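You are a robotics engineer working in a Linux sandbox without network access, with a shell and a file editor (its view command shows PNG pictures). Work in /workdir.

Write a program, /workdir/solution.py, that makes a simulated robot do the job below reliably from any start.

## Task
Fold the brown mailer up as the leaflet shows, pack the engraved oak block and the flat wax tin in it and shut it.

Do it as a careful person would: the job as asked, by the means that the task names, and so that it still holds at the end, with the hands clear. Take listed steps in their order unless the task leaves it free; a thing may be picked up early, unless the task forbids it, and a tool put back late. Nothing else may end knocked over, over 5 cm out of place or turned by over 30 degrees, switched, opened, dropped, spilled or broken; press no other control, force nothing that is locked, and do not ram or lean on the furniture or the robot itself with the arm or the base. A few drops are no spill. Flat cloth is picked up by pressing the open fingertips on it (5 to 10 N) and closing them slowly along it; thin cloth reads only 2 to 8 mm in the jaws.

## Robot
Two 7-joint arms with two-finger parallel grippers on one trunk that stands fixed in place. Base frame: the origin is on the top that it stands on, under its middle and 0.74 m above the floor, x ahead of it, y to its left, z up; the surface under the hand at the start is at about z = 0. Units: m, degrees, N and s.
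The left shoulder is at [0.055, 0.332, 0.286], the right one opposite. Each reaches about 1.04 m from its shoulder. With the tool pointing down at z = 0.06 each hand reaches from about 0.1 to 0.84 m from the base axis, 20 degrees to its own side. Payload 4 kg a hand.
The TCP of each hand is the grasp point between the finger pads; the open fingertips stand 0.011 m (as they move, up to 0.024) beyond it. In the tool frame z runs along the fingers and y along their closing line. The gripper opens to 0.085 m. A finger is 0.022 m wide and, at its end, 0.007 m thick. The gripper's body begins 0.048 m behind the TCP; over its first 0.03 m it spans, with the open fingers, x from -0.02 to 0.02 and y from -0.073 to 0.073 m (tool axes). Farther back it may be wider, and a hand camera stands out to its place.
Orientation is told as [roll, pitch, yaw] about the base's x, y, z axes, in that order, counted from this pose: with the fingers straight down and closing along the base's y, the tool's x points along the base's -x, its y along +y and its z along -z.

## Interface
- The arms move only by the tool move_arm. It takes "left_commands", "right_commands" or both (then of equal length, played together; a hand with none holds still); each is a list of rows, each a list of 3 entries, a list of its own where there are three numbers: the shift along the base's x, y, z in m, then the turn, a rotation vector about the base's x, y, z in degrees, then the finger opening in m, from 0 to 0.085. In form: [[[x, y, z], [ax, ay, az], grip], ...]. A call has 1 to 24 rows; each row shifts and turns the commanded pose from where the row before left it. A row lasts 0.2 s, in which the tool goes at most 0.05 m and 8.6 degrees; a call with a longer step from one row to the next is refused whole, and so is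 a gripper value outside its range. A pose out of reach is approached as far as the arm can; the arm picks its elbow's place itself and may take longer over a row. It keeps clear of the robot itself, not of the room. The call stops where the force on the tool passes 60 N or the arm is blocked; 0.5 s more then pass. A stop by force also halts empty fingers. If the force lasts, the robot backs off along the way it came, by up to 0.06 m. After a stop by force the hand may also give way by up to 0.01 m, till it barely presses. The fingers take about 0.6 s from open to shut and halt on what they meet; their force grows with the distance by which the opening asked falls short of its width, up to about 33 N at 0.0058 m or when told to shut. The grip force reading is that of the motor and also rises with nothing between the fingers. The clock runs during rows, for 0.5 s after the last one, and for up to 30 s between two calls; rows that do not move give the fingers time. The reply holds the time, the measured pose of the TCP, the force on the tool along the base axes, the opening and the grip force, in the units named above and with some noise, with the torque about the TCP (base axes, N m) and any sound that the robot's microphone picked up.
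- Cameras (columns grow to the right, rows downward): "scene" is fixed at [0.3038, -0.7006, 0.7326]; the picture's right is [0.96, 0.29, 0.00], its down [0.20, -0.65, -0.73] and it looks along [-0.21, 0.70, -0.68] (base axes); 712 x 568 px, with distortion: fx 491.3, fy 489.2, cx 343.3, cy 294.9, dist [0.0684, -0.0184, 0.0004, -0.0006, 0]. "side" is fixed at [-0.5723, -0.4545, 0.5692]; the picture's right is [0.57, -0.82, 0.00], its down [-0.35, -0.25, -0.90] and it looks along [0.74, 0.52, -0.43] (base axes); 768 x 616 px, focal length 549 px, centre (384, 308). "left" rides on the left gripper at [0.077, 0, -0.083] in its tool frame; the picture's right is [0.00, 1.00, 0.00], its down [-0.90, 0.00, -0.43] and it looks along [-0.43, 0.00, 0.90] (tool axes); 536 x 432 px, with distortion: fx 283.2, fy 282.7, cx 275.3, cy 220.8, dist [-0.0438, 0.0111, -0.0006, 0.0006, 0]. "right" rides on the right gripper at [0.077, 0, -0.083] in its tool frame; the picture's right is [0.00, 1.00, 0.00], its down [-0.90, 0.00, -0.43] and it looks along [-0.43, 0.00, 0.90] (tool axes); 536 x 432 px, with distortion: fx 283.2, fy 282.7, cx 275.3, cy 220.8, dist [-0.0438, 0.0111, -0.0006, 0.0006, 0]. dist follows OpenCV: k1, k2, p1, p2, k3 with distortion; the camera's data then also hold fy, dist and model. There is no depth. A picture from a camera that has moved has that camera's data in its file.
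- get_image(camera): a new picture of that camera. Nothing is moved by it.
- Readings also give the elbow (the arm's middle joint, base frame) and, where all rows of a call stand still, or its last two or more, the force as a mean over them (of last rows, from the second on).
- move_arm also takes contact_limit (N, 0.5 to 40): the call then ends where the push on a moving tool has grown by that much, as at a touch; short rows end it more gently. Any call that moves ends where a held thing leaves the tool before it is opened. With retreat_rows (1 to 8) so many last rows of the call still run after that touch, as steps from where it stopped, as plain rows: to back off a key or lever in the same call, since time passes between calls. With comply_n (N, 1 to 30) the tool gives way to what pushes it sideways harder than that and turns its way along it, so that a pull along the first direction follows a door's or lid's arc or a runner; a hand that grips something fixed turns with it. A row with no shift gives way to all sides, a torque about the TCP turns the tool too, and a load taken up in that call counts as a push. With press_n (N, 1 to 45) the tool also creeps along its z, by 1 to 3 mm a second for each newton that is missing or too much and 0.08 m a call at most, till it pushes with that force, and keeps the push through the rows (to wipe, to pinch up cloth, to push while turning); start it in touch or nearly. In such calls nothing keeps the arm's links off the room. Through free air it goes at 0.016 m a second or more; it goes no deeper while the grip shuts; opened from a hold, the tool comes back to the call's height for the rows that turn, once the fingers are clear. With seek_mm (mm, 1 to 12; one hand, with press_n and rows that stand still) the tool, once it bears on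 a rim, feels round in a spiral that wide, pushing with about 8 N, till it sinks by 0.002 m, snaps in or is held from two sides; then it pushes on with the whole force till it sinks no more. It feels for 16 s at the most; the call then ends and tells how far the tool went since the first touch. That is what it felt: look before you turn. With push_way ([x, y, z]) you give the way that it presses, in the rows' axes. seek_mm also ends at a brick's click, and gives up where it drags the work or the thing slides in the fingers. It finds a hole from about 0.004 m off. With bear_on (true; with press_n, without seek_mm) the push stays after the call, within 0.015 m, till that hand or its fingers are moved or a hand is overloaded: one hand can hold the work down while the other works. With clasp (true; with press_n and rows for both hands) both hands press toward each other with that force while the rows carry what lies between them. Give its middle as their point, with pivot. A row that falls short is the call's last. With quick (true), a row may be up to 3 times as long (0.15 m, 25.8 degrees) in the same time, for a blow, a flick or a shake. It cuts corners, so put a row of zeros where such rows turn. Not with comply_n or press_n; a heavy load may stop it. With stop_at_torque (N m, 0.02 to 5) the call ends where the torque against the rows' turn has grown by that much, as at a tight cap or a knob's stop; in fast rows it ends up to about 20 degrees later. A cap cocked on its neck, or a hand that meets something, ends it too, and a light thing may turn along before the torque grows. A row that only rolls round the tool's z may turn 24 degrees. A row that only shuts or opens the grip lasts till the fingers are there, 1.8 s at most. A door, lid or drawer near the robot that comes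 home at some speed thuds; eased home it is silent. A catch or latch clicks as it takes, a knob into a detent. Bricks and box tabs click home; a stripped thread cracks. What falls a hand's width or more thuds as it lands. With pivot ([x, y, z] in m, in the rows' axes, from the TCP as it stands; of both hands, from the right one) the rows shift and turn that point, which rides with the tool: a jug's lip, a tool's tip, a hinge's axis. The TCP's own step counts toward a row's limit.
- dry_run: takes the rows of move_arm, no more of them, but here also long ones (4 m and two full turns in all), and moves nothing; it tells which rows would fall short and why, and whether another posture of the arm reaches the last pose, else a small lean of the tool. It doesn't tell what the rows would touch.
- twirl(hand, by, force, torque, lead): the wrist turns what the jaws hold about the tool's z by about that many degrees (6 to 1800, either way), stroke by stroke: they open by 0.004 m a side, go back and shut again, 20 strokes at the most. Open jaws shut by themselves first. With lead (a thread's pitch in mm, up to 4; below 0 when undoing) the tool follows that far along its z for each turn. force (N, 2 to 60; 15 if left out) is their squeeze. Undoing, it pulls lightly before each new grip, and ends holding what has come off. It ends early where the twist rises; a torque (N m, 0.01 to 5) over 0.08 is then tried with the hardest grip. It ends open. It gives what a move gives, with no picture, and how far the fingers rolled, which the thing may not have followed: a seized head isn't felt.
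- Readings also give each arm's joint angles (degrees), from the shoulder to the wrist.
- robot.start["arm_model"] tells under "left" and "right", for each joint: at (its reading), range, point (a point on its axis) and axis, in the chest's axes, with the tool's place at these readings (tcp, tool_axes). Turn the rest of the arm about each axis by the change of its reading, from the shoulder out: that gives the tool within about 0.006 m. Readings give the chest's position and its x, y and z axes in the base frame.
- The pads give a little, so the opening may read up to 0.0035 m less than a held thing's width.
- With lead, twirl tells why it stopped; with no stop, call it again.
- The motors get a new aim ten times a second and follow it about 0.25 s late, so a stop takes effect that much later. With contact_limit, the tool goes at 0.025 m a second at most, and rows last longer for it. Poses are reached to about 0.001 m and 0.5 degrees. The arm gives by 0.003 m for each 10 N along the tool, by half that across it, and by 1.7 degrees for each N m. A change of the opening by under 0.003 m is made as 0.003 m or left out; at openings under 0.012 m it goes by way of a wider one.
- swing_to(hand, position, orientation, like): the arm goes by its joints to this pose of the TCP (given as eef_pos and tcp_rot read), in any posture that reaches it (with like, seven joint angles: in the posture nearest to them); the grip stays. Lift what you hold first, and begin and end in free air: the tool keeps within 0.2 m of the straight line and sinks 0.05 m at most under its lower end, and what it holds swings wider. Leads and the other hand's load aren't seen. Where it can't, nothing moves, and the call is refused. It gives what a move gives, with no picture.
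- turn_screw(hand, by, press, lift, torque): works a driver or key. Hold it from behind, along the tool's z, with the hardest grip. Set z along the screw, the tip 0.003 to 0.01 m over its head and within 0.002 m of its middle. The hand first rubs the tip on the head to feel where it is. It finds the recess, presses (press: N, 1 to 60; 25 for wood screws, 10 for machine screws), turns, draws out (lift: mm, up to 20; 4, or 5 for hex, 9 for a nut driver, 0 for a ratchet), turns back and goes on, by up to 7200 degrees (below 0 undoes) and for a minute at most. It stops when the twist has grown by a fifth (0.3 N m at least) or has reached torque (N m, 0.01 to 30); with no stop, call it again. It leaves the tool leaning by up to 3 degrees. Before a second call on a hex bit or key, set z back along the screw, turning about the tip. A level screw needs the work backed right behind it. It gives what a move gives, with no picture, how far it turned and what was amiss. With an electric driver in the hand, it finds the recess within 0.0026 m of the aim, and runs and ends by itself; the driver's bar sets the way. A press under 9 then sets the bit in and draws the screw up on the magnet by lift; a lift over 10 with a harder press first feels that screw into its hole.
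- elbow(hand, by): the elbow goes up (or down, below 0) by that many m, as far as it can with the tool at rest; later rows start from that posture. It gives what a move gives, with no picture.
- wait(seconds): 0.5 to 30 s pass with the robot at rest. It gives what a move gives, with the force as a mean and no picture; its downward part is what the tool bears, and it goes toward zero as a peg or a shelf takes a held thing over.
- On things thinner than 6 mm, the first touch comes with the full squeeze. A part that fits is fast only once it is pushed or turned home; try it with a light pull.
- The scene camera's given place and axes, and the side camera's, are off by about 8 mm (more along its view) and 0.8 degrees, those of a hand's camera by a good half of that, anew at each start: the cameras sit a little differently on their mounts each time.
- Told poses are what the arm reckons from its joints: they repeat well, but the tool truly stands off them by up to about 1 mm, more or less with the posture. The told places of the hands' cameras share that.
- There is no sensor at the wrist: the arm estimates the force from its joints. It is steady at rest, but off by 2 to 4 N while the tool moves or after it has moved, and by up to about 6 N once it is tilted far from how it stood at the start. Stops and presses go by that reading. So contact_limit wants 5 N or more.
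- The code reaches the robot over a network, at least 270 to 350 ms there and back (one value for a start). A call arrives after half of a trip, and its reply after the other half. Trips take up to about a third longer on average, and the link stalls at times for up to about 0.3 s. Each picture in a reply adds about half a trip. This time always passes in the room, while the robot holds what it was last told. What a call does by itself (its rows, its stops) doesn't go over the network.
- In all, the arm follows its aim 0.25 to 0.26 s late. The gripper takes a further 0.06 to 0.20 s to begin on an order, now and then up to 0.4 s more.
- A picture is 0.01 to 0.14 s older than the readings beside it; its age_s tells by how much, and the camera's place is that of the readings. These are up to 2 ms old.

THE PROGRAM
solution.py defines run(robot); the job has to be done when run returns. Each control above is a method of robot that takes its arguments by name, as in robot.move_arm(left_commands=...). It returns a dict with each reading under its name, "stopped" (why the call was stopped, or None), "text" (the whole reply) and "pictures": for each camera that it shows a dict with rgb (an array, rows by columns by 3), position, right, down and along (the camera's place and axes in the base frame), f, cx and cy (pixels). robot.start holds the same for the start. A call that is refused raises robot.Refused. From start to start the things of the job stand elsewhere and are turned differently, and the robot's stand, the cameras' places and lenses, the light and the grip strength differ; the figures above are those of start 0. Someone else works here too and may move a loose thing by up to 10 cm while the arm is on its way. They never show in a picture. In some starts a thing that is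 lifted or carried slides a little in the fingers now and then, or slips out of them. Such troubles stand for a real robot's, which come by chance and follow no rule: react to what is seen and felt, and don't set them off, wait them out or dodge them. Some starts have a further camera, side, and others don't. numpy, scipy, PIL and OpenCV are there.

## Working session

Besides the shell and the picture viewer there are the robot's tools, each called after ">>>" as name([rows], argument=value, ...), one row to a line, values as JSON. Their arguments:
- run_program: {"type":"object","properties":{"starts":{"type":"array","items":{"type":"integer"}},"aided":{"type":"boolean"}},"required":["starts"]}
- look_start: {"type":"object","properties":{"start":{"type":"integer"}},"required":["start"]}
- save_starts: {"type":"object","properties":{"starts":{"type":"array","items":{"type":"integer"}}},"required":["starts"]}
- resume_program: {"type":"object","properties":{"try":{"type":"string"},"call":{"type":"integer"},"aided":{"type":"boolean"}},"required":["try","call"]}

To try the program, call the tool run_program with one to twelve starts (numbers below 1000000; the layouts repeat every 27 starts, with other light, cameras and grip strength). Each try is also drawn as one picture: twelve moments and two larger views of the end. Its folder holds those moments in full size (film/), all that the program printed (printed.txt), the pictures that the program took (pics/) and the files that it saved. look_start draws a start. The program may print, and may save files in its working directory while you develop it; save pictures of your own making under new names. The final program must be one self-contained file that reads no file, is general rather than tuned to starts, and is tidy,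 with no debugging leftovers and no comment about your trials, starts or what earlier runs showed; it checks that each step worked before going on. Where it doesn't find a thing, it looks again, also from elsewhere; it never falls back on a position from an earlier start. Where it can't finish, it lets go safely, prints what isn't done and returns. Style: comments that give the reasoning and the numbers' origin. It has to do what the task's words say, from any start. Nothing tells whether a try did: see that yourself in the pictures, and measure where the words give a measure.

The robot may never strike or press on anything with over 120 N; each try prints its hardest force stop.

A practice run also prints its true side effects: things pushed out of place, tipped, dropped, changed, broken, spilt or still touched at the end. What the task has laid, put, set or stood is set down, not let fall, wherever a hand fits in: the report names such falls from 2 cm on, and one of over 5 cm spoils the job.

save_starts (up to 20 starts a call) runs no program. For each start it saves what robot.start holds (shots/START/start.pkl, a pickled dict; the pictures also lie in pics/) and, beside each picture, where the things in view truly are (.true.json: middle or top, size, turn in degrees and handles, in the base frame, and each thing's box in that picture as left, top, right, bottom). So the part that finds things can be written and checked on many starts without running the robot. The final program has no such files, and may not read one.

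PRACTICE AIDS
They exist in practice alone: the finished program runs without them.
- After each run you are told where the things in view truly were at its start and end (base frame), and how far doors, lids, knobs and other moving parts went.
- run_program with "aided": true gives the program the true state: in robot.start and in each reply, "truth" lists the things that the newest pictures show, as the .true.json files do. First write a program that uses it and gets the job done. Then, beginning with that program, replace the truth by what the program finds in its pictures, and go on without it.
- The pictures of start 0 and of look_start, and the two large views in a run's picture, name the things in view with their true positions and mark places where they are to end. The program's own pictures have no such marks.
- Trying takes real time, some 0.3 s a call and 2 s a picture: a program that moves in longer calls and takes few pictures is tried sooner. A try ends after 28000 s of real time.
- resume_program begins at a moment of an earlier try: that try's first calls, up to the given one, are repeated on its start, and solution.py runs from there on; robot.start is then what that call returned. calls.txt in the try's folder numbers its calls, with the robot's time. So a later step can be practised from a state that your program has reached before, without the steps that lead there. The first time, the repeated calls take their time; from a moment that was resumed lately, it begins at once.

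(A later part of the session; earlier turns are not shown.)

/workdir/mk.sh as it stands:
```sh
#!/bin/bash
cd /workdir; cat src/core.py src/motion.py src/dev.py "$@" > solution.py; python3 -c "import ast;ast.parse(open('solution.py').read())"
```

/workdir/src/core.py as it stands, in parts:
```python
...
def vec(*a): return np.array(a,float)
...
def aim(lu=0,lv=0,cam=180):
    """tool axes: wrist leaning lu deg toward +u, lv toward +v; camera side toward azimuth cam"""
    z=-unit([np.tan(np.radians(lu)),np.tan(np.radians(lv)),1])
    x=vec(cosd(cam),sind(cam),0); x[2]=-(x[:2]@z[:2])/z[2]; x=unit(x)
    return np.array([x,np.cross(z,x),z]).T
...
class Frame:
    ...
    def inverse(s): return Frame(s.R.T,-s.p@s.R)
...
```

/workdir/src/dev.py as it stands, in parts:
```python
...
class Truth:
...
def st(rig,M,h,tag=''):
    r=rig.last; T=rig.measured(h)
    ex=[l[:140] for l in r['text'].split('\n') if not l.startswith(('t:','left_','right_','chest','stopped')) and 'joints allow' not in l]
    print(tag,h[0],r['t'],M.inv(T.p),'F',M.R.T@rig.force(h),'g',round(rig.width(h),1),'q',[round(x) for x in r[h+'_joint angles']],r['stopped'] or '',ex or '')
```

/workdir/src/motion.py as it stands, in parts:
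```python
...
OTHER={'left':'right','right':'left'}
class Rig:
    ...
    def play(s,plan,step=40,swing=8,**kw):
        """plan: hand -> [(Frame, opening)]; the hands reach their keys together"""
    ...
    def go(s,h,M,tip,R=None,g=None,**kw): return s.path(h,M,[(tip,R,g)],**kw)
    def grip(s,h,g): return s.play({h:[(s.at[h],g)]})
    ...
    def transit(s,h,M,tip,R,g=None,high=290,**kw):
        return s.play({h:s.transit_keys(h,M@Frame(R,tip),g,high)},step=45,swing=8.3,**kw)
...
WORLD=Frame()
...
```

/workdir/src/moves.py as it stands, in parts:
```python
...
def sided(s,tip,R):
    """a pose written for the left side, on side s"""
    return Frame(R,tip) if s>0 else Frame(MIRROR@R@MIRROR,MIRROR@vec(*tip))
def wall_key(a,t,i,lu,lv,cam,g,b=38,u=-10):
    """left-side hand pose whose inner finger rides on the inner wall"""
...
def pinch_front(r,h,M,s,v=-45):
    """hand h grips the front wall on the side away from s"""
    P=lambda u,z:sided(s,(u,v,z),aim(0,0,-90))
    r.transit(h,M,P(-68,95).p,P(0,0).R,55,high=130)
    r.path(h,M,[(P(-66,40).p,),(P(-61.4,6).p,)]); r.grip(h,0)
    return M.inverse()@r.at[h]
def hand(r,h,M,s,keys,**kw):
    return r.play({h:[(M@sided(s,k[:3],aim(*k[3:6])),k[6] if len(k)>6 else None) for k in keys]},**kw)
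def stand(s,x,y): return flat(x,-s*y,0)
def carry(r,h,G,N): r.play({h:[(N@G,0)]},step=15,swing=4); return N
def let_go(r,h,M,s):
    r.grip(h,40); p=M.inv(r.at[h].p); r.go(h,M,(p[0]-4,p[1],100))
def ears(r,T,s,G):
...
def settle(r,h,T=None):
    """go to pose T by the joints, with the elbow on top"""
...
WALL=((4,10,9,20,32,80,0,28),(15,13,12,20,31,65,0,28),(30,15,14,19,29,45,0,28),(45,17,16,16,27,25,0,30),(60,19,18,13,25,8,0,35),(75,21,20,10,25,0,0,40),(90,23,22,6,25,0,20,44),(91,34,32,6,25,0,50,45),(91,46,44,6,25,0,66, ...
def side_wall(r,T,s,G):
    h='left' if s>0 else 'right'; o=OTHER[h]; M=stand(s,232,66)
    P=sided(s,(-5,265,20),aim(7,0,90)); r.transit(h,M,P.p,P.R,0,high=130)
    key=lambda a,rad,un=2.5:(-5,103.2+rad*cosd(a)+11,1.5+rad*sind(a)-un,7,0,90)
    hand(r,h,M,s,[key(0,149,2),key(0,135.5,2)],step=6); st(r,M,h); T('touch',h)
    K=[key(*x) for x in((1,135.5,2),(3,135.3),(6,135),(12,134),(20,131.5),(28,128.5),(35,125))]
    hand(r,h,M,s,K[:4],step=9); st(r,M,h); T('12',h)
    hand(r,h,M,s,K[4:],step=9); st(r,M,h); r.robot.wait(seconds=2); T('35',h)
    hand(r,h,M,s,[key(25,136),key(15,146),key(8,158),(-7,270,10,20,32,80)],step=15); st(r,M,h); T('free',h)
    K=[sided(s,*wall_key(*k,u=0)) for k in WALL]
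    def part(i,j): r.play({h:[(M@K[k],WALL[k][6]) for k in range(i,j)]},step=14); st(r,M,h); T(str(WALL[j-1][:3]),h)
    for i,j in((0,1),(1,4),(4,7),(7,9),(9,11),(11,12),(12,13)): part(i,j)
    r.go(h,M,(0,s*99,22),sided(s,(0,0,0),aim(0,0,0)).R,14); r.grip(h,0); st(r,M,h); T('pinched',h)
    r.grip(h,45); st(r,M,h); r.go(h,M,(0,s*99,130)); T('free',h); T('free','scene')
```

```bash
cd /workdir; ls runs/029_start0 runs/029_start0/pics runs/029_start0/film; cat shots/0/pics/000_scene.true.json | head -c 6000; cat runs/029_start0/calls.txt | tail -50
```

```text
runs/029_start0:
calls.txt
film
film.png
pics
printed.txt
solution.py

runs/029_start0/film:
00_145s.png
01_153s.png
02_165s.png
03_177s.png
04_187s.png
05_199s.png
06_210s.png
07_222s.png
08_234s.png
09_246s.png
10_257s.png
11_257s.png

runs/029_start0/pics:
145_left.json
145_left.png
148_left.json
148_left.png
151_left.json
151_left.png
153_left.json
153_left.png
156_left.json
156_left.png
158_left.json
158_left.png
160_left.json
160_left.png
162_left.json
162_left.png
164_left.json
164_left.png
167_left.json
167_left.png
169_left.json
169_left.png
172_left.json
172_left.png
175_left.json
175_left.png
176_scene.json
176_scene.png
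{"time_s": 0.0, "things": [{"name": "brown mailer", "centre": [0.201, 0.155, 0.002], "size": [0.206, 0.123, 0.003], "yaw": -99.0, "tilt": 0, "foot_top_z": [0.0, 0.003], "box": [368, 233, 452, 302]}, {"name": "engraved oak block", "centre": [0.17, 0.595, 0.01], "size": [0.1, 0.052, 0.019], "yaw": 96.0, "tilt": 0, "foot_top_z": [0.0, 0.019], "box": [420, 154, 441, 179]}, {"name": "brown mailer inside", "top": [0.205, 0.154, 0.003], "size": [0.162, 0.096], "yaw": -99.0}, {"name": "flat wax tin", "centre": [0.037, -0.109, 0.01], "size": [0.055, 0.055, 0.02], "yaw": -10.0, "tilt": 0, "foot_top_z": [0.0, 0.02], "box": [290, 318, 317, 345]}, {"name": "brown mailer right lid wing", "centre": [0.37, 0.01, 0.002], "handles": [[0.379, -0.017, 0.002]], "moves": "turns", "axis": [-0.99, 0.15, 0.0], "pivot": [0.372, 0.035, 0.002], "now": 0.0, "shut_open": [90.0, 0.0], "box": [456, 310, 502, 338]}, {"name": "brown mailer lid", "centre": [0.388, 0.126, 0.002], "moves": "turns", "axis": [-0.15, -0.99, 0.0], "pivot": [0.328, 0.135, 0.002], "now": -0.0, "shut_open": [90.0, 0.0], "box": [456, 257, 533, 323]}, {"name": "brown mailer right back ear", "centre": [0.274, 0.014, 0.002], "handles": [[0.267, -0.007, 0.002]], "moves": "turns", "axis": [-0.99, 0.15, 0.0], "pivot": [0.281, 0.041, 0.002], "now": 0.0, "shut_open": [90.0, 0.0], "box": [416, 302, 453, 328]}, {"name": "brown mailer back wall", "centre": [0.296, 0.14, 0.002], "moves": "turns", "axis": [-0.15, -0.99, 0.0], "pivot": [0.262, 0.145, 0.002], "now": -0.0, "shut_open": [90.0, 0.0], "box": [423, 247, 480, 312]}, {"name": "brown mailer tuck flap", "centre": [0.476, 0.112, 0.002], "handles": [[0.498, 0.108, 0.002]], "moves": "turns", "axis": [-0.15, -0.99, 0.0], "pivot": [0.447, 0.116, 0.002], "now": -0.0, "shut_open": [90.0, 0.0], "box":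 [520, 273, 560, 311]}, {"name": "brown mailer left lid wing", "centre": [0.406, 0.241, 0.002], "handles": [[0.422, 0.264, 0.002]], "moves": "turns", "axis": [0.99, -0.15, 0.0], "pivot": [0.4, 0.217, 0.002], "now": 0.0, "shut_open": [90.0, 0.0], "box": [480, 249, 529, 270]}, {"name": "brown mailer right outer wall", "centre": [0.18, 0.019, 0.002], "moves": "turns", "axis": [-0.99, 0.15, 0.0], "pivot": [0.186, 0.053, 0.002], "now": 0.0, "shut_open": [90.0, 0.0], "box": [355, 286, 423, 325]}, {"name": "brown mailer right wall top", "centre": [0.175, -0.017, 0.002], "moves": "turns", "axis": [-0.99, 0.15, 0.0], "pivot": [0.175, -0.014, 0.002], "now": 0.0, "shut_open": [90.0, 0.0], "box": [356, 306, 410, 326]}, {"name": "brown mailer left back ear", "centre": [0.314, 0.266, 0.002], "handles": [[0.313, 0.288, 0.002]], "moves": "turns", "axis": [0.99, -0.15, 0.0], "pivot": [0.311, 0.239, 0.002], "now": 0.0, "shut_open": [90.0, 0.0], "box": [453, 235, 481, 255]}, {"name": "brown mailer right inner wall", "centre": [0.169, -0.053, 0.002], "handles": [[0.165, -0.078, 0.002]], "moves": "turns", "axis": [-0.99, 0.15, 0.0], "pivot": [0.174, -0.02, 0.002], "now": 0.0, "shut_open": [90.0, 0.0], "box": [343, 308, 409, 349]}, {"name": "mailer leaflet", "centre": [0.431, -0.262, 0.133], "size": [0.42, 0.193, 0.265], "yaw": -95.0, "tilt": 0, "foot_top_z": [0.0, 0.265], "box": [408, 257, 613, 596]}, {"name": "brown mailer left outer wall", "centre": [0.223, 0.29, 0.002], "moves": "turns", "axis": [0.99, -0.15, 0.0], "pivot": [0.217, 0.257, 0.002], "now": 0.0, "shut_open": [90.0, 0.0], "box": [402, 219, 460, 247]}]}90 172.3 s move_arm
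91 176.6 s move_arm
92 177.0 s get_image
93 181.8 s move_arm
94 186.6 s wait
95 187.1 s get_image
96 190.2 s move_arm
97 190.7 s get_image
98 195.7 s move_arm
99 196.0 s get_image
100 199.1 s move_arm
101 199.5 s get_image
102 201.3 s move_arm
103 206.2 s wait
104 206.7 s get_image
105 210.2 s move_arm
106 210.6 s get_image
107 212.8 s swing_to
108 214.2 s wait
109 216.7 s move_arm
110 219.0 s move_arm
111 219.4 s get_image
112 221.7 s move_arm
113 222.1 s get_image
114 224.8 s move_arm
115 227.7 s wait
116 228.1 s get_image
117 231.6 s move_arm
118 232.1 s get_image
119 233.7 s move_arm
120 234.1 s get_image
121 237.0 s move_arm
122 237.5 s get_image
123 240.2 s move_arm
124 240.6 s get_image
125 242.4 s move_arm
126 242.8 s get_image
127 244.4 s move_arm
128 244.8 s get_image
129 246.5 s move_arm
130 246.9 s get_image
131 248.6 s move_arm
132 249.1 s get_image
133 250.8 s move_arm
134 252.2 s move_arm
135 252.8 s get_image
136 254.4 s move_arm
137 255.9 s move_arm
138 256.2 s get_image
139 256.9 s get_image
```

View /workdir/start0/pics/000_scene.png

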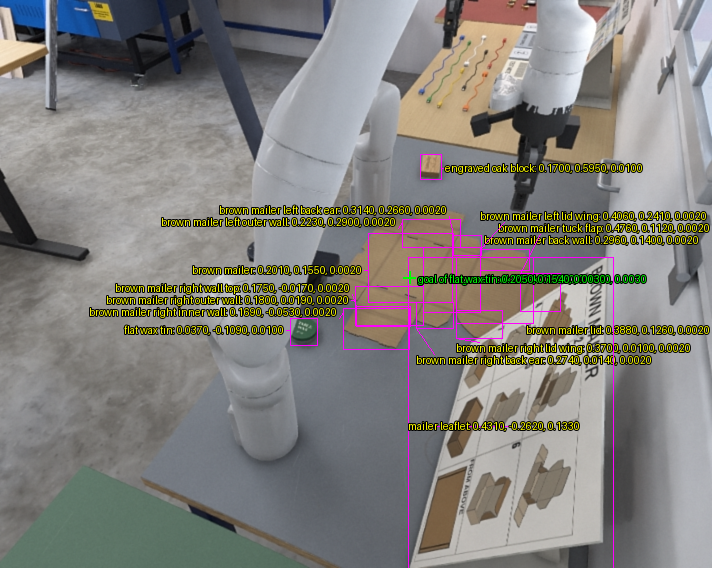

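```bash
cd /workdir; cat mont.py; cat model.py; cat t2.py; ls v | head -80
```

```text
import sys,cv2,numpy as np
def mont(files,out,cols=3,w=600,labels=None):
    ims=[]
    for i,f in enumerate(files):
        im=cv2.imread(f) if isinstance(f,str) else f
        h=int(im.shape[0]*w/im.shape[1]); im=cv2.resize(im,(w,h),interpolation=cv2.INTER_AREA if w<im.shape[1] else cv2.INTER_CUBIC)
        lab=labels[i] if labels else (f[-34:] if isinstance(f,str) else str(i))
        cv2.putText(im,lab,(3,14),0,0.45,(0,255,255),1)
        ims.append(im)
    H=max(i.shape[0] for i in ims)
    ims=[np.pad(i,((0,H-i.shape[0]),(0,0),(0,0))) for i in ims]
    while len(ims)%cols: ims.append(ims[0]*0)
    cv2.imwrite(out,np.vstack([np.hstack(ims[i:i+cols]) for i in range(0,len(ims),cols)]))
if __name__=='__main__':
    mont(sys.argv[4:],sys.argv[1],int(sys.argv[2]),int(sys.argv[3]))
import sys; sys.path.insert(0,'/workdir/src')
from core import *
import pickle, functools
np.set_printoptions(suppress=True,precision=1,linewidth=160)
def prims(g):
    h=g/2; zt=tip_len(g); a=38.9-45.8*g/85; D=(30.6+31.7*cosd(a),-83.5+31.7*sind(a))
    boxes={'pad':((-11,h,zt-38),(11,h+7,zt)),'fol':((-11,h+2,zt-44),(11,h+12,zt-9)),
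           'base':((-30,0,-104),(30,42,-68)),'cam':((30,0,-116),(100,25,-83)),'sbox':((-57,0,-126),(-30,20,-86)),'mod':((30,0,-165),(83,45,-141))}
    caps={'kn':((h+6,zt-45),(h+24,zt-51),6,14),'coup':((h+24,zt-51),D,7,11),'drv':((30.6,-83.5),D,8,11),'spr':((13.2,-77.5),(h+6,zt-44),6,19.5)}
    cyl={'body':(38,-138,-104),'wrist':(46,-355,-138)}
    return boxes,caps,cyl
def _ext(*d):
    d=np.stack(d,-1); return np.linalg.norm(np.maximum(d,0),axis=-1)+np.minimum(d.max(-1),0)
def sdf_parts(q,g):
    x,y,z=q[:,0],np.abs(q[:,1]),q[:,2]; B,C,Y=prims(g); out={}
    for n,(lo,hi) in B.items():
        out[n]=_ext(np.maximum(lo[0]-x,x-hi[0]),np.maximum(lo[1]-y,y-hi[1]) if lo[1]>0 else y-hi[1],np.maximum(lo[2]-z,z-hi[2]))
    for n,(a,b,r,w) in C.items():
        a=np.array(a);d=np.array(b)-a; t=np.clip(((y-a[0])*d[0]+(z-a[1])*d[1])/(d@d),0,1)
        out[n]=_ext(np.hypot(y-a[0]-t*d[0],z-a[1]-t*d[1])-r,np.abs(x)-w)
    for n,(r,z0,z1) in Y.items(): out[n]=_ext(np.hypot(x,y)-r,np.maximum(z0-z,z-z1))
    return out
@functools.lru_cache(None)
def hand_pts(g):
    G=np.stack(np.meshgrid(np.arange(-60,102,5.),np.arange(-75,76,5.),np.arange(-360,30,5.),indexing='ij'),-1).reshape(-1,3)
    f=lambda q:np.min(list(sdf_parts(q,g).values()),0)
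    d=f(G); k=np.abs(d)<2.6; G=G[k]; d=d[k]
    n=np.stack([f(G+e*.01)-d for e in np.eye(3)],-1)/.01
    G=G-n*d[:,None]
    return G[(G[:,2]>-110)|(np.arange(len(G))%3==0)]
@functools.lru_cache(None)
def panel_pts(n,step=4):
    poly=np.array(PANELS[n][3],np.float32); out=[]
    for a,b in zip(poly,np.roll(poly,-1,0)):
        k=max(1,int(np.linalg.norm(b-a)/2)); out+=list(a+(b-a)*np.arange(k)[:,None]/k)
    lo,hi=poly.min(0),poly.max(0)
    for u in np.arange(lo[0],hi[0],step):
        for v in np.arange(lo[1],hi[1],step):
            if cv2.pointPolygonTest(poly,(float(u),float(v)),False)>0: out.append((u,v))
    out=np.array(out,float); return np.c_[out,np.full(len(out),1.5)]
def tcp_frame(tip,R,g): return Frame(R,np.asarray(tip,float)-R[:,2]*24)
def vs_panels(T,g,ang,M=Frame()):
    res=[]
    for n,F in panel_frames(ang).items():
        d=sdf_parts(T.inv(M(F(panel_pts(n)))),g)
        res+=[(v.min()-1.5,k,n) for k,v in d.items()]
    return sorted(res)
def env_d(P,leaf=True):
    x,y,z=P.T; out={}
    out['mastbase']=_ext(np.hypot(x,y)-52,z-48)
    out['plate']=_ext(np.abs(x+20)-90,np.abs(y)-28,np.abs(z-102)-14)
    out['pole']=np.hypot(x+np.maximum(z-110,0)*.176,y)-21
    out['armbase']=_ext(np.hypot(x-60,np.abs(y)-330)-48,z-335)
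    if leaf:
        out['leaflet']=_ext((310+np.maximum(y+270,0)*.1+.5*z-x)*.894,y-0,z-268)
        out['wall']=530-x
    return out
def vs_env(T,g,leaf=True):
    P=T(hand_pts(round(g))); d=env_d(P,leaf); r=[(v.min(),'hand',k) for k,v in d.items()]
    r.append((P[hand_pts(round(g))[:,2]<-18,2].min(),'hand','table'))
    return sorted(r)
def vs_hand(T1,g1,T2,g2):
    d=sdf_parts(T1.inv(T2(hand_pts(round(g2)))),g1); return sorted((v.min(),k,'other') for k,v in d.items())
S0=pickle.load(open('/workdir/shots/0/start.pkl','rb'))
class Arm:
    def __init__(s,h,start=S0):
        m=start['arm_model'][h]; s.q0=np.array(m['at']); s.rng=np.array(m['range']); c=np.array(start['chest position'])
        s.pt=(np.array(m['point'])+c)*1000; s.ax=np.array([unit(a) for a in m['axis']]); s.T0=Frame(Rotation.from_matrix(np.array(m['tool_axes']).T).as_matrix(),(np.array(m['tcp'])+c)*1000)
        s.q=np.array(start[h+'_joint angles'],float); s.h=h
    def fk(s,q):
        F=Frame(); pts=[];axs=[]
        for i in range(7):
            pts.append(F(s.pt[i])); axs.append(F.R@s.ax[i])
            R=turn(s.ax[i]*(q[i]-s.q0[i])); F=F@Frame(R,s.pt[i]-R@s.pt[i])
        return F@s.T0,np.array(pts),np.array(axs)
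    def ik(s,T,q=None,it=12,k=.15):
        q=(s.q if q is None else q).copy()
        for i in range(it):
            F,p,a=s.fk(q); e=np.r_[T.p-F.p,np.radians(turn_of(T.R@F.R.T))*200]
            J=np.r_[np.cross(a,F.p-p).T,a.T*200]; free=np.ones(7)
            for _ in range(3):
                Jf=J*free; Ji=Jf.T@np.linalg.inv(Jf@Jf.T+25*np.eye(6))
                w=np.zeros(7); w[2]=-k*np.radians(q[2])*(i<it-3)
                dq=np.degrees(Ji@e+(np.eye(7)-Ji@Jf)@(w*free))
                dq*=min(1,15/max(abs(dq).max(),1e-9))
                bad=(q+dq<s.rng[:,0])|(q+dq>s.rng[:,1])
                if not bad.any(): break
                free[bad]=0
            q=np.clip(q+dq,s.rng[:,0],s.rng[:,1])
        F,p,a=s.fk(q)
        return q,np.linalg.norm(T.p-F.p),np.linalg.norm(turn_of(T.R@F.R.T))
    def seed(s,T):
        """analytic-ish elbow-up seed"""
        W=T.p-310*T.R[:,2]; az=np.degrees(np.arctan2(W[1]-s.pt[0,1],W[0]-s.pt[0,0])); sg=s.ax[0,2]
        best=None
        for j5 in(0,60,-60):
            for j6 in(40,-30):
                q=vec(az*sg,25,0,125,j5,j6,0)
                F=s.fk(q)[0]; a=s.fk(q)[2][6]
                q[6]=np.clip(np.degrees(np.arctan2(np.cross(F.R[:,0],T.R[:,0])@a,F.R[:,0]@T.R[:,0])),-170,170)
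                q,e,r=s.ik(T,q,30); c=e*10+r*30+abs(q[2])+abs(q[4])*.3
                if best is None or c<best[0]: best=(c,q)
        s.q=best[1]; return s.q
SH={'left':vec(60,330,286),'right':vec(60,-330,286)}
def check(keys,M,h,other=None,leaf=True,lim=12,ik=True,tag=''):
    """keys: list of (tip,R,g,angles) in the mailer frame"""
    arm=Arm(h); print('==',tag,h)
    for i,(tip,R,g,ang) in enumerate(keys):
        T=M@tcp_frame(tip,R,g); r=vs_panels(T,g,ang,M)+vs_env(T,g,leaf)
        if other: r+=vs_hand(T,g,M@tcp_frame(*other[:3]),other[2])[:1]
        seen=set();txt=[]
        for d,a,b in sorted(r):
            k=(a in('pad','fol'),b)
            if d<(lim if b!='other' else 40) and k not in seen: seen.add(k); txt.append(f'{a}/{b} {d:.0f}')
        W=T.p-310*T.R[:,2]; s=''
        if ik:
            if i==0: arm.seed(T)
            else:
                for t in np.arange(1,5)/4: arm.q,e,re=arm.ik(Frame(turn(turn_of(T.R@Tp.R.T)*t)@Tp.R,Tp.p+(T.p-Tp.p)*t),it=6)
            arm.q,e,re=arm.ik(T,it=5); s=' '.join(f'{x:.0f}' for x in arm.q)+(f' ERR {e:.0f} {re:.0f}' if e>1 or re>1 else '')
        Tp=T
        print(np.round(tip).astype(int),f'W{np.linalg.norm(W-SH[h]):.0f}',s,'|',', '.join(txt))
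def draw(M,ang,hands,out='v/a.png',views=((-150,25),(-90,0),(180,0),(180,89)),k=1.0,c=None):
    ims=[]; c=M.p+vec(0,0,120) if c is None else c
    for az,el in views:
        a=-vec(cosd(az)*cosd(el),sind(az)*cosd(el),sind(el)); r=unit(np.cross(a,[0,0,1])); d=np.cross(a,r)
        im=np.full((520,620,3),255,np.uint8); pr=lambda P:np.c_[(P-c)@r*k+310,(P-c)@d*k+260].astype(np.int32)
        for n,F in panel_frames(ang).items():
            P=np.array(PANELS[n][3],float); cv2.polylines(im,[pr(M(F(np.c_[P,np.full(len(P),1.5)])))],True,(30,90,160),1,cv2.LINE_AA)
        for (tip,R,g,*_),col in zip(hands,((200,60,0),(0,140,0),(0,0,200),(120,0,120))):
            for x,y in pr((M@tcp_frame(tip,R,g))(hand_pts(round(g)))): cv2.circle(im,(int(x),int(y)),0,col)
        ims.append(im)
    cv2.imwrite(out,np.vstack([np.hstack(ims[:2]),np.hstack(ims[2:])]) if len(ims)==4 else np.hstack(ims))
if __name__=='__main__':
    for s in (1,5,9):
        st=pickle.load(open(f'shots/{s}/start.pkl','rb'))
        for h in SH:
            T=Arm(h).fk(st[h+'_joint angles'])[0]; print(T.p,np.array(st[h+'_eef_pos'])*1000,T.R[:,0])
    draw(flat(220,0,0),dict(front=90,back=90,fearL=90,bearL=45,outerR=45),[((-61,-60,3),aim(0,0,-90),3),((0,120,60),aim(0,0,180),85)])
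def touch(ang,name,uv,R,g=0,z=None):
    """tip at which the hand just touches the outside of the panel near uv"""
    F=panel_frames(ang)[name]; n=-F.R[:,2]; p=F((*uv,0))+n*30; P=F(panel_pts(name,2))
    if z is not None: p[2]=z
    for i in range(12):
        d=np.min(list(sdf_parts(tcp_frame(p,R,g).inv(P),g).values()))-1.5; p=p-n*d*.9
    return p
MI=np.diag([1,-1,1.])
def mir(k):
    tip,R,g,A=k; A={(n[:-1]+{'L':'R','R':'L'}[n[-1]] if n[-1] in 'LR' else n):a for n,a in A.items()}
    return (MI@np.asarray(tip,float),MI@R@MI,g,A)
from model import *
exec(open('src/moves.py').read())
M=flat(232,66,0); A0=dict(front=90,back=83,lid=-43,bearL=85,bearR=85,fearL=85,fearR=85)
H=mir(((-61.4,-45,4),aim(0,0,-90),3,A0))
K=[((-5,250,1),aim(7,0,90),0,A0)]
for k in WALL:
    A=dict(A0,outerL=k[0],topL=k[1],innerL=k[2]); K.append((*wall_key(*k,u=0),k[6],A))
check([mir(k) for k in K],M,'right',H,tag='wall')
a.png
b.png
```

View /workdir/runs/029_start0/film/11_257s.png

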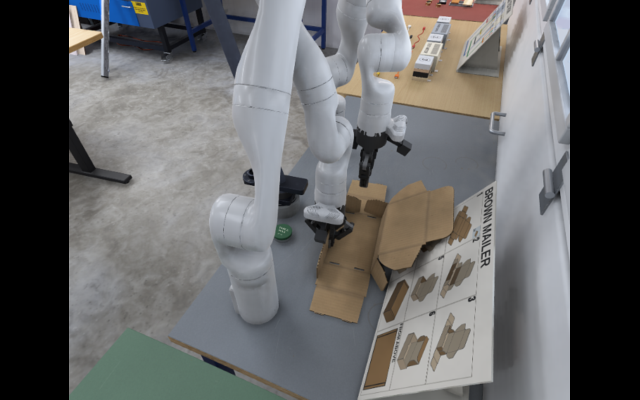

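```bash
cd /workdir; cat > e4.py <<'EOF'
def run(robot):
    r=Rig(robot); T=Truth(r); s=1; h='left'; o='right'; M=stand(s,232,66)
    G=r.at[o]
    P=sided(s,(-8,280,12),aim(20,32,80)); r.transit(h,M,P.p,P.R,0,high=130); st(r,M,h)
    r.play({o:[(Frame(G.R,G.p+vec(6,0,38)),0)]},step=10); st(r,M,o); T('pitched',h); T('','scene')
    hand(r,h,M,s,[(-8,270,8,20,32,80),(-8,246,8,20,32,80)],step=10); st(r,M,h); T('under',h)
    K=[sided(s,*wall_key(*k,u=0)) for k in WALL]
    r.play({o:[(G,0)],h:[(M@K[0],0)]},step=10); st(r,M,h); T('down',h)
    def part(i,j): r.play({h:[(M@K[k],WALL[k][6]) for k in range(i,j)]},step=14); st(r,M,h); T(str(WALL[j-1][:3]),h)
    for i,j in((1,4),(4,7),(7,9),(9,11),(11,12),(12,13)): part(i,j)
    r.go(h,M,(0,s*99,22),sided(s,(0,0,0),aim(0,0,0)).R,14); r.grip(h,0); st(r,M,h); T('pinched',h)
    r.grip(h,45); st(r,M,h); r.go(h,M,(0,s*99,130)); T('free',h); T('free','scene')
EOF
./mk.sh src/moves.py e4.py
```

```text
(no output)
```

>>> resume_program(try="028_start0", call=108, aided=true)

```text
start 0: the program ran to its end; ended at 248 s after 27 calls; force stops 0; side effects: sample mailer front is still touched; picture: runs/030_start0/film.png
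truly, at the start (base frame, m): brown mailer middle [0.201, 0.155, 0.002], turned -99.0 degrees; engraved oak block middle [0.17, 0.595, 0.01], turned 96.0 degrees; brown mailer inside top [0.205, 0.154, 0.003], turned -99.0 degrees; flat wax tin middle [0.037, -0.109, 0.01], turned -10.0 degrees; brown mailer right lid wing middle [0.37, 0.01, 0.002], turned to 0.0 degrees (shut 90.0, open 0.0); brown mailer lid middle [0.388, 0.126, 0.002], turned to -0.0 degrees (shut 90.0, open 0.0); brown mailer right back ear middle [0.274, 0.014, 0.002], turned to 0.0 degrees (shut 90.0, open 0.0); brown mailer back wall middle [0.296, 0.14, 0.002], turned to -0.0 degrees (shut 90.0, open 0.0); brown mailer tuck flap middle [0.476, 0.112, 0.002], turned to -0.0 degrees (shut 90.0, open 0.0); brown mailer left lid wing middle [0.406, 0.241, 0.002], turned to 0.0 degrees (shut 90.0, open 0.0); brown mailer right outer wall middle [0.18, 0.019, 0.002], turned to 0.0 degrees (shut 90.0, open 0.0); brown mailer right wall top middle [0.175, -0.017, 0.002], turned to 0.0 degrees (shut 90.0, open 0.0); brown mailer left back ear middle [0.314, 0.266, 0.002], turned to 0.0 degrees (shut 90.0, open 0.0); brown mailer right inner wall middle [0.169, -0.053, 0.002], turned to 0.0 degrees (shut 90.0, open 0.0); mailer leaflet middle [0.431, -0.262, 0.133], turned -95.0 degrees; brown mailer left outer wall middle [0.223, 0.29, 0.002], turned to 0.0 degrees (shut 90.0, open 0.0)
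truly, at the end (base frame, m): brown mailer middle [0.232, -0.065, 0.002], turned -90.0 degrees; engraved oak block middle [0.17, 0.595, 0.01], turned 96.0 degrees; brown mailer inside top [0.236, -0.065, 0.003], turned -90.0 degrees; flat wax tin middle [0.037, -0.109, 0.01], turned -10.0 degrees; brown mailer front wall middle [0.17, -0.065, 0.035], turned to 89.4 degrees (shut 90.0, open 0.0); brown mailer left inner wall middle [0.232, 0.05, 0.076], turned to 44.5 degrees (shut 90.0, open 0.0); brown mailer right front ear middle [0.17, -0.193, 0.034], turned to 0.0 degrees (shut 90.0, open 0.0); brown mailer left wall top middle [0.232, 0.08, 0.056], turned to 55.8 degrees (shut 90.0, open 0.0); brown mailer right outer wall middle [0.232, -0.202, 0.002], turned to 0.1 degrees (shut 90.0, open 0.0); brown mailer left lid wing middle [0.343, 0.052, 0.11], turned to -0.2 degrees (shut 90.0, open 0.0); brown mailer left back ear middle [0.269, 0.038, 0.036], turned to 83.9 degrees (shut 90.0, open 0.0); brown mailer left front ear middle [0.198, 0.036, 0.034], turned to 86.4 degrees (shut 90.0, open 0.0); brown mailer left outer wall middle [0.232, 0.06, 0.027], turned to 50.2 degrees (shut 90.0, open 0.0); brown mailer back wall middle [0.296, -0.065, 0.035], turned to 85.1 degrees (shut 90.0, open 0.0); brown mailer right wall top middle [0.232, -0.239, 0.002], turned to -0.0 degrees (shut 90.0, open 0.0); brown mailer lid middle [0.343, -0.065, 0.109], turned to -42.0 degrees (shut 90.0, open 0.0)
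truly, parts that move: brown mailer right lid wing turns from 90 (shut) to 0 (open) degrees: 0 at the start, 0 to 0 on the way, 0 at the end; brown mailer lid turns from 90 (shut) to 0 (open) degrees: -0 at the start, -42 to -0 on the way, -42 at the end; brown mailer right back ear turns from 90 (shut) to 0 (open) degrees: 0 at the start, -39.7 to 0 on the way, -39.1 at the end; brown mailer back wall turns from 90 (shut) to 0 (open) degrees: -0 at the start, -0 to 92.2 on the way, 85.1 at the end; brown mailer tuck flap turns from 90 (shut) to 0 (open) degrees: -0 at the start, -0 to -0 on the way, -0 at the end; brown mailer left lid wing turns from 90 (shut) to 0 (open) degrees: 0 at the start, -0.2 to 0 on the way, -0.2 at the end; brown mailer right outer wall turns from 90 (shut) to 0 (open) degrees: 0 at the start, 0 to 0.2 on the way, 0.1 at the end; brown mailer right wall top turns from 90 (shut) to 0 (open) degrees: 0 at the start, 0 to 0 on the way, -0 at the end
92 bearL=84 bearR=-39 fearL=85 front=75
TRUE  (array([235.8, -65. ]), 0, 'z', 0.022, 'tilt', 15) back=92 bearL=84 bearR=-39 fearL=85 front=75
 l 221.8 [ -7.7 246.7   8. ] F [ 0.8  0.4 -1.2] g 0.0 q [-16, 45, -15, 141, -51, 25, -21]  
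TRUE under (array([235.6, -65.8]), 0, 'z', 0.022, 'tilt', 15) back=92 bearL=84 bearR=-39 fearL=85 front=74
 l 224.0 [ -8.3 238.1   6.4] F [ 3.1 13.1 22.3] g 0.0 q [-15, 45, -17, 141, -53, 23, -21]  
TRUE down (array([232.8, -65.6]), -1, 'z', 0.002, 'tilt', 0) back=86 bearL=84 bearR=-39 fearL=85 front=89 innerL=4 outerL=8 topL=5
 l 227.3 [  0.8 173.5  85. ] F [-0.9 -0.5 -1.8] g 0.0 q [-4, 26, -27, 138, -40, 29, -13]  
TRUE (45, 17, 16) (array([232.4, -65.4]), 0, 'z', 0.002, 'tilt', 0) back=86 bearL=84 bearR=-39 fearL=87 front=89 innerL=7 outerL=53 topL=7
 l 230.3 [  0.   81.5 104.7] F [0.3 1.5 1. ] g 20.0 q [13, 22, -34, 135, -36, 17, -12]  
TRUE (90, 23, 22) (array([232.4, -65.6]), 0, 'z', 0.002, 'tilt', 0) back=85 bearL=90 fearL=90 front=90 innerL=13 lid=-41 outerL=90 topL=28
 l 232.7 [-0.2 78.9 53.7] F [ 0.  -2.6  1.7] g 66.4 q [11, 34, -40, 138, -37, 2, -7]  
TRUE (91, 46, 44) (array([232.4, -65.6]), 0, 'z', 0.002, 'tilt', 0) back=85 bearL=89 fearL=90 front=89 innerL=12 lid=-41 outerL=88 topL=78
 l 234.8 [ 0.1 85.6 28.6] F [-0.6 -2.5  0.8] g 45.1 q [33, 32, -22, 136, -40, 2, -10]  
TRUE (91, 70, 68) (array([232.4, -65.6]), 0, 'z', 0.002, 'tilt', 0) back=85 bearL=90 fearL=90 front=89 innerL=39 lid=-41 outerL=90 topL=94
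 l 236.7 [ 0.8 91.7 25. ] F [ 1.4 -1.6  0.5] g 27.3 q [54, 29, 0, 133, -30, 11, -26]  
TRUE (91, 80, 78) (array([232.2, -65.2]), 0, 'z', 0.002, 'tilt', 0) back=86 bearL=90 fearL=90 front=89 innerL=55 lid=-42 outerL=90 topL=98
 l 238.9 [-0.1 95.5 25.2] F [-0.3 -4.1  4.9] g 22.9 q [68, 30, 13, 128, -24, 22, -34]  
TRUE (91, 87, 85) (array([232.2, -64. ]), 0, 'z', 0.002, 'tilt', 0) back=86 bearL=90 fearL=90 front=90 innerL=65 lid=-42 outerL=89 topL=97
 l 242.1 [-0.2 95.8 25.7] F [ 1.  -5.3  7.8] g 22.4 q [71, 31, 16, 126, -22, 24, -37]  
TRUE pinched (array([232.2, -64. ]), 0, 'z', 0.002, 'tilt', 0) back=86 bearL=90 fearL=90 front=90 innerL=68 lid=-42 outerL=89 topL=95
 l 244.9 [ 0.1 96.2 26.6] F [ 0.4 -1.9  0.5] g 45.5 q [70, 31, 15, 127, -23, 24, -36]  
TRUE free (array([232.2, -65.2]), 0, 'z', 0.002, 'tilt', 0) back=85 bearL=84 fearL=86 front=89 innerL=44 lid=-42 outerL=50 topL=56
TRUE free (array([232.2, -65.2]), 0, 'z', 0.002, 'tilt', 0) back=85 bearL=84 fearL=86 front=89 innerL=44 lid=-42 outerL=50 topL=56
```

```bash
cd /workdir; ls runs/030_start0/pics/*.png; python3 mont.py v/a.png 3 536 $(ls runs/030_start0/pics/*left.png | tail -6)
```

```text
runs/030_start0/pics/146_left.png
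runs/030_start0/pics/147_scene.png
runs/030_start0/pics/149_left.png
runs/030_start0/pics/151_left.png
runs/030_start0/pics/153_left.png
runs/030_start0/pics/155_left.png
runs/030_start0/pics/158_left.png
runs/030_start0/pics/160_left.png
runs/030_start0/pics/162_left.png
runs/030_start0/pics/164_left.png
runs/030_start0/pics/167_left.png
runs/030_start0/pics/171_left.png
runs/030_start0/pics/172_scene.png
```

View /workdir/v/a.png

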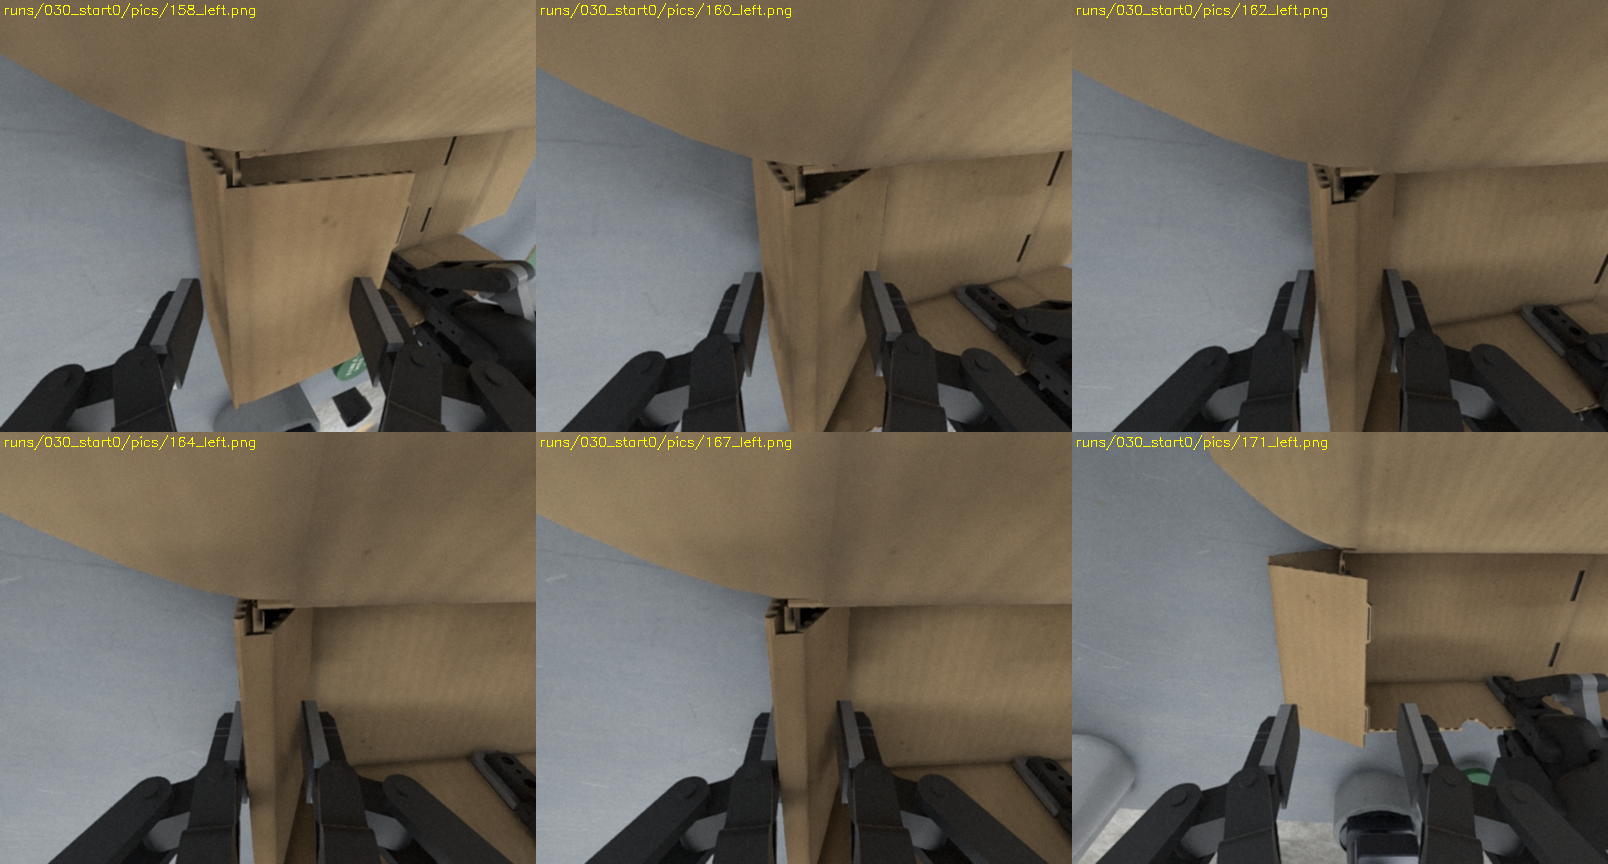

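```bash
cd /workdir; tail -22 runs/030_start0/calls.txt | tr '\n' ';'; sed -i "s/'g',round(rig.width(h),1),/'g',round(rig.width(h),1),round(r[h+'_grip_force']),/" src/dev.py
cat > e5.py <<'EOF'
def run(robot):
    r=Rig(robot); T=Truth(r); s=1; h='left'; o='right'; M=stand(s,232,66)
    st(r,M,h); R=aim(0,0,0)
    r.go(h,M,(0,s*88,30),R,40); st(r,M,h); T('open',h)
    r.go(h,M,(0,s*88,9),R,40); st(r,M,h); T('deep',h)
    for g in(30,24,18,0):
        r.go(h,M,(0,s*(106-max(g,10)/2),9),R,g); st(r,M,h); T(str(g),h)
    robot.wait(seconds=2); st(r,M,h); T('pinched',h)
    r.grip(h,45); st(r,M,h); T('free',h)
EOF
./mk.sh src/moves.py e5.py
```

```text
114 222.1 s get_image;115 224.0 s move_arm;116 224.4 s get_image;117 227.3 s move_arm;118 227.7 s get_image;119 230.3 s move_arm;120 230.7 s get_image;121 232.7 s move_arm;122 233.1 s get_image;123 234.8 s move_arm;124 235.2 s get_image;125 236.7 s move_arm;126 237.1 s get_image;127 238.9 s move_arm;128 239.3 s get_image;129 241.0 s move_arm;130 242.1 s move_arm;131 242.6 s get_image;132 244.9 s move_arm;133 246.5 s move_arm;134 246.9 s get_image;135 247.4 s get_image;
```

>>> resume_program(try="030_start0", call=125, aided=true)

```text
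start 0: the program ran to its end; ended at 255 s after 16 calls; force stops 0; side effects: sample mailer front is still touched; picture: runs/031_start0/film.png
truly, at the start (base frame, m): brown mailer middle [0.201, 0.155, 0.002], turned -99.0 degrees; engraved oak block middle [0.17, 0.595, 0.01], turned 96.0 degrees; brown mailer inside top [0.205, 0.154, 0.003], turned -99.0 degrees; flat wax tin middle [0.037, -0.109, 0.01], turned -10.0 degrees; brown mailer right lid wing middle [0.37, 0.01, 0.002], turned to 0.0 degrees (shut 90.0, open 0.0); brown mailer lid middle [0.388, 0.126, 0.002], turned to -0.0 degrees (shut 90.0, open 0.0); brown mailer right back ear middle [0.274, 0.014, 0.002], turned to 0.0 degrees (shut 90.0, open 0.0); brown mailer back wall middle [0.296, 0.14, 0.002], turned to -0.0 degrees (shut 90.0, open 0.0); brown mailer tuck flap middle [0.476, 0.112, 0.002], turned to -0.0 degrees (shut 90.0, open 0.0); brown mailer left lid wing middle [0.406, 0.241, 0.002], turned to 0.0 degrees (shut 90.0, open 0.0); brown mailer right outer wall middle [0.18, 0.019, 0.002], turned to 0.0 degrees (shut 90.0, open 0.0); brown mailer right wall top middle [0.175, -0.017, 0.002], turned to 0.0 degrees (shut 90.0, open 0.0); brown mailer left back ear middle [0.314, 0.266, 0.002], turned to 0.0 degrees (shut 90.0, open 0.0); brown mailer right inner wall middle [0.169, -0.053, 0.002], turned to 0.0 degrees (shut 90.0, open 0.0); mailer leaflet middle [0.431, -0.262, 0.133], turned -95.0 degrees; brown mailer left outer wall middle [0.223, 0.29, 0.002], turned to 0.0 degrees (shut 90.0, open 0.0)
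truly, at the end (base frame, m): brown mailer middle [0.232, -0.065, 0.002], turned -90.0 degrees; engraved oak block middle [0.17, 0.595, 0.01], turned 96.0 degrees; brown mailer inside top [0.236, -0.065, 0.003], turned -90.0 degrees; flat wax tin middle [0.037, -0.109, 0.01], turned -10.0 degrees; brown mailer left outer wall middle [0.232, 0.038, 0.035], turned to 89.7 degrees (shut 90.0, open 0.0); brown mailer left inner wall middle [0.232, 0.031, 0.037], turned to 101.8 degrees (shut 90.0, open 0.0); brown mailer left front ear middle [0.198, 0.035, 0.034], turned to 89.6 degrees (shut 90.0, open 0.0); brown mailer left wall top middle [0.232, 0.035, 0.069], turned to 77.5 degrees (shut 90.0, open 0.0); brown mailer left back ear middle [0.269, 0.035, 0.036], turned to 89.5 degrees (shut 90.0, open 0.0); brown mailer front wall middle [0.17, -0.065, 0.035], turned to 89.4 degrees (shut 90.0, open 0.0); brown mailer right front ear middle [0.17, -0.193, 0.034], turned to 0.0 degrees (shut 90.0, open 0.0); brown mailer right outer wall middle [0.232, -0.202, 0.002], turned to 0.1 degrees (shut 90.0, open 0.0); brown mailer back wall middle [0.296, -0.065, 0.035], turned to 85.5 degrees (shut 90.0, open 0.0); brown mailer left lid wing middle [0.343, 0.052, 0.11], turned to -0.2 degrees (shut 90.0, open 0.0); brown mailer right wall top middle [0.232, -0.239, 0.002], turned to -0.0 degrees (shut 90.0, open 0.0); brown mailer right back ear middle [0.314, -0.187, 0.032], turned to -39.0 degrees (shut 90.0, open 0.0)
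truly, parts that move: brown mailer right lid wing turns from 90 (shut) to 0 (open) degrees: 0 at the start, 0 to 0 on the way, 0 at the end; brown mailer lid turns from 90 (shut) to 0 (open) degrees: -0 at the start, -41.5 to -0 on the way, -41.5 at the end; brown mailer right back ear turns from 90 (shut) to 0 (open) degrees: 0 at the start, -39.7 to 0 on the way, -39 at the end; brown mailer back wall turns from 90 (shut) to 0 (open) degrees: -0 at the start, -0 to 92.2 on the way, 85.5 at the end; brown mailer tuck flap turns from 90 (shut) to 0 (open) degrees: -0 at the start, -0 to -0 on the way, -0 at the end; brown mailer left lid wing turns from 90 (shut) to 0 (open) degrees: 0 at the start, -0.2 to 0 on the way, -0.2 at the end; brown mailer right outer wall turns from 90 (shut) to 0 (open) degrees: 0 at the start, 0 to 0.2 on the way, 0.1 at the end; brown mailer right wall top turns from 90 (shut) to 0 (open) degrees: 0 at the start, 0 to 0 on the way, -0 at the end
 l 236.7 [ 0.7 91.7 25.1] F [ 1.4 -1.6  0.5] g 27.3 1 q [54, 29, 0, 133, -30, 11, -26]  
 l 237.9 [-0.1 88.1 29.7] F [ 2.1 -0.8  0.3] g 40.0 0 q [73, 31, 18, 124, -21, 27, -39]  
TRUE open (array([232.2, -65.2]), 0, 'z', 0.002, 'tilt', 0) back=86 bearL=89 fearL=90 front=89 innerL=46 lid=-42 outerL=89 topL=95
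 l 239.7 [-0.7 88.6  9. ] F [ 0.1 -0.5  1.7] g 40.0 1 q [72, 34, 16, 124, -23, 24, -38]  
TRUE deep (array([232.2, -65. ]), 0, 'z', 0.002, 'tilt', 0) back=86 bearL=90 fearL=90 front=89 innerL=56 lid=-42 outerL=89 topL=98
 l 241.9 [-0.7 90.6  9.4] F [ 0.8 -2.4  1. ] g 30.4 1 q [71, 34, 15, 126, -23, 23, -38]  
TRUE 30 (array([232.2, -65.8]), 0, 'z', 0.002, 'tilt', 0) back=86 bearL=90 bearR=-39 fearL=90 front=89 innerL=70 outerL=89 topL=91
 l 244.7 [ 0.  93.9  9. ] F [ 0.9 -1.5 -0.4] g 24.9 1 q [71, 34, 15, 125, -23, 23, -37] stopped in row 1 (left hand): the held thing left the tool; the commanded pose is now the measured one 
TRUE 24 (array([232.2, -65.4]), 0, 'z', 0.002, 'tilt', 0) back=86 bearL=89 bearR=-39 fearL=90 front=89 innerL=84 outerL=89 topL=83
 l 246.8 [ 0.5 96.4  9.3] F [-0.6 -2.1  0.5] g 18.0 1 q [71, 34, 15, 126, -23, 22, -37]  
TRUE 18 (array([232.2, -65.2]), 0, 'z', 0.002, 'tilt', 0) back=86 bearL=90 bearR=-39 fearL=90 front=89 innerL=98 outerL=89 topL=74
 l 248.9 [  0.1 100.5   9.5] F [ 0.4 -1.9  1.5] g 9.2 33 q [71, 34, 16, 127, -22, 22, -37]  
TRUE 0 (array([232.2, -65.2]), 0, 'z', 0.002, 'tilt', 0) back=86 bearL=90 bearR=-39 fearL=90 front=89 innerL=107 outerL=90 topL=73
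 l 248.9 [  0.1 100.5   9.5] F [ 0.4 -1.9  1.5] g 9.2 33 q [71, 34, 16, 127, -22, 22, -37]  
TRUE pinched (array([232.2, -65.2]), 0, 'z', 0.002, 'tilt', 0) back=86 bearL=90 bearR=-39 fearL=90 front=89 innerL=107 outerL=90 topL=73
 l 254.4 [ -0.3 101.3   9.2] F [ 0.9 -1.8 -2.2] g 45.1 0 q [70, 34, 15, 127, -23, 22, -37]  
TRUE free (array([232.2, -65.2]), 0, 'z', 0.002, 'tilt', 0) back=86 bearL=90 bearR=-39 fearL=90 front=89 innerL=102 outerL=90 topL=77
```

```bash
cd /workdir; tail -4 runs/031_start0/calls.txt | tr '\n' ';'; python3 - <<'EOF'
s=open('src/moves.py').read()
i=s.index('def side_wall')
s=s[:i]+'''def side_wall(r,T,s,G):
    h='left' if s>0 else 'right'; o=OTHER[h]; M=carry(r,o,G,stand(s,232,66)); H=r.at[o]
    P=sided(s,(-8,280,12),aim(20,32,80)); r.transit(h,M,P.p,P.R,0,high=130); st(r,M,h)
    r.play({o:[(Frame(H.R,H.p+vec(6,0,38)),0)]},step=10)
    hand(r,h,M,s,[(-8,270,9,20,32,80),(-8,243,9,20,32,80)],step=10); st(r,M,h); T('under',h)
    K=[sided(s,*wall_key(*k,u=0)) for k in WALL]
    r.play({o:[(H,0)],h:[(M@K[1],0)]},step=10); st(r,M,h); T('down',h)
    def part(i,j): r.play({h:[(M@K[k],WALL[k][6]) for k in range(i,j)]},step=14); st(r,M,h); T(str(WALL[j-1][:3]),h)
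    for i,j in((2,7),(7,11)): part(i,j)
    hand(r,h,M,s,[(0,86,10,0,4,0,42)],step=10)
    for g in(30,24,18,0): hand(r,h,M,s,[(0,106-max(g,10)/2,9,0,0,0,g)])
    st(r,M,h); T('pinched',h)
    r.grip(h,40); r.go(h,M,(0,s*101,90)); T('free',h)
    return M
def seat(r,T,h,M,s):
    r.grip(h,0); hand(r,h,M,s,[(0,98,76,0,0,0)]); hand(r,h,M,s,[(0,98,66,0,0,0)],step=3); st(r,M,h); r.robot.wait(seconds=2); T('seat',h)
    hand(r,h,M,s,[(0,98,100,0,0,0)]); T('seated',h)
'''
open('src/moves.py','w').write(s)
EOF
cat > e5.py <<'EOF'
def run(robot):
    r=Rig(robot); T=Truth(r); M=stand(1,232,66)
    r.go('left',M,(0,101,90)); seat(r,T,'left',M,1)
    r.transit('left',WORLD,(300,250,150),aim(0,0,60),high=150)
    G=M.inverse()@r.at['right']; M=carry(r,'right',G,stand(-1,205,30))
    let_go(r,'right',M,1); r.transit('right',WORLD,(260,-160,150),aim(0,0,-60),0,high=150); M=T('released','scene'); T('','left')
    G=pinch_front(r,'left',M,-1); st(r,M,'left')
    ears(r,T,-1,G); settle(r,'right'); M=side_wall(r,T,-1,G); seat(r,T,'right',M,-1)
    r.transit('right',WORLD,(260,-160,150),aim(0,0,-60),0,high=150); T('end','scene'); robot.wait(seconds=1)
EOF
./mk.sh src/moves.py e5.py
```

```text
138 252.4 s wait;139 252.8 s get_image;140 254.4 s move_arm;141 254.8 s get_image;
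```

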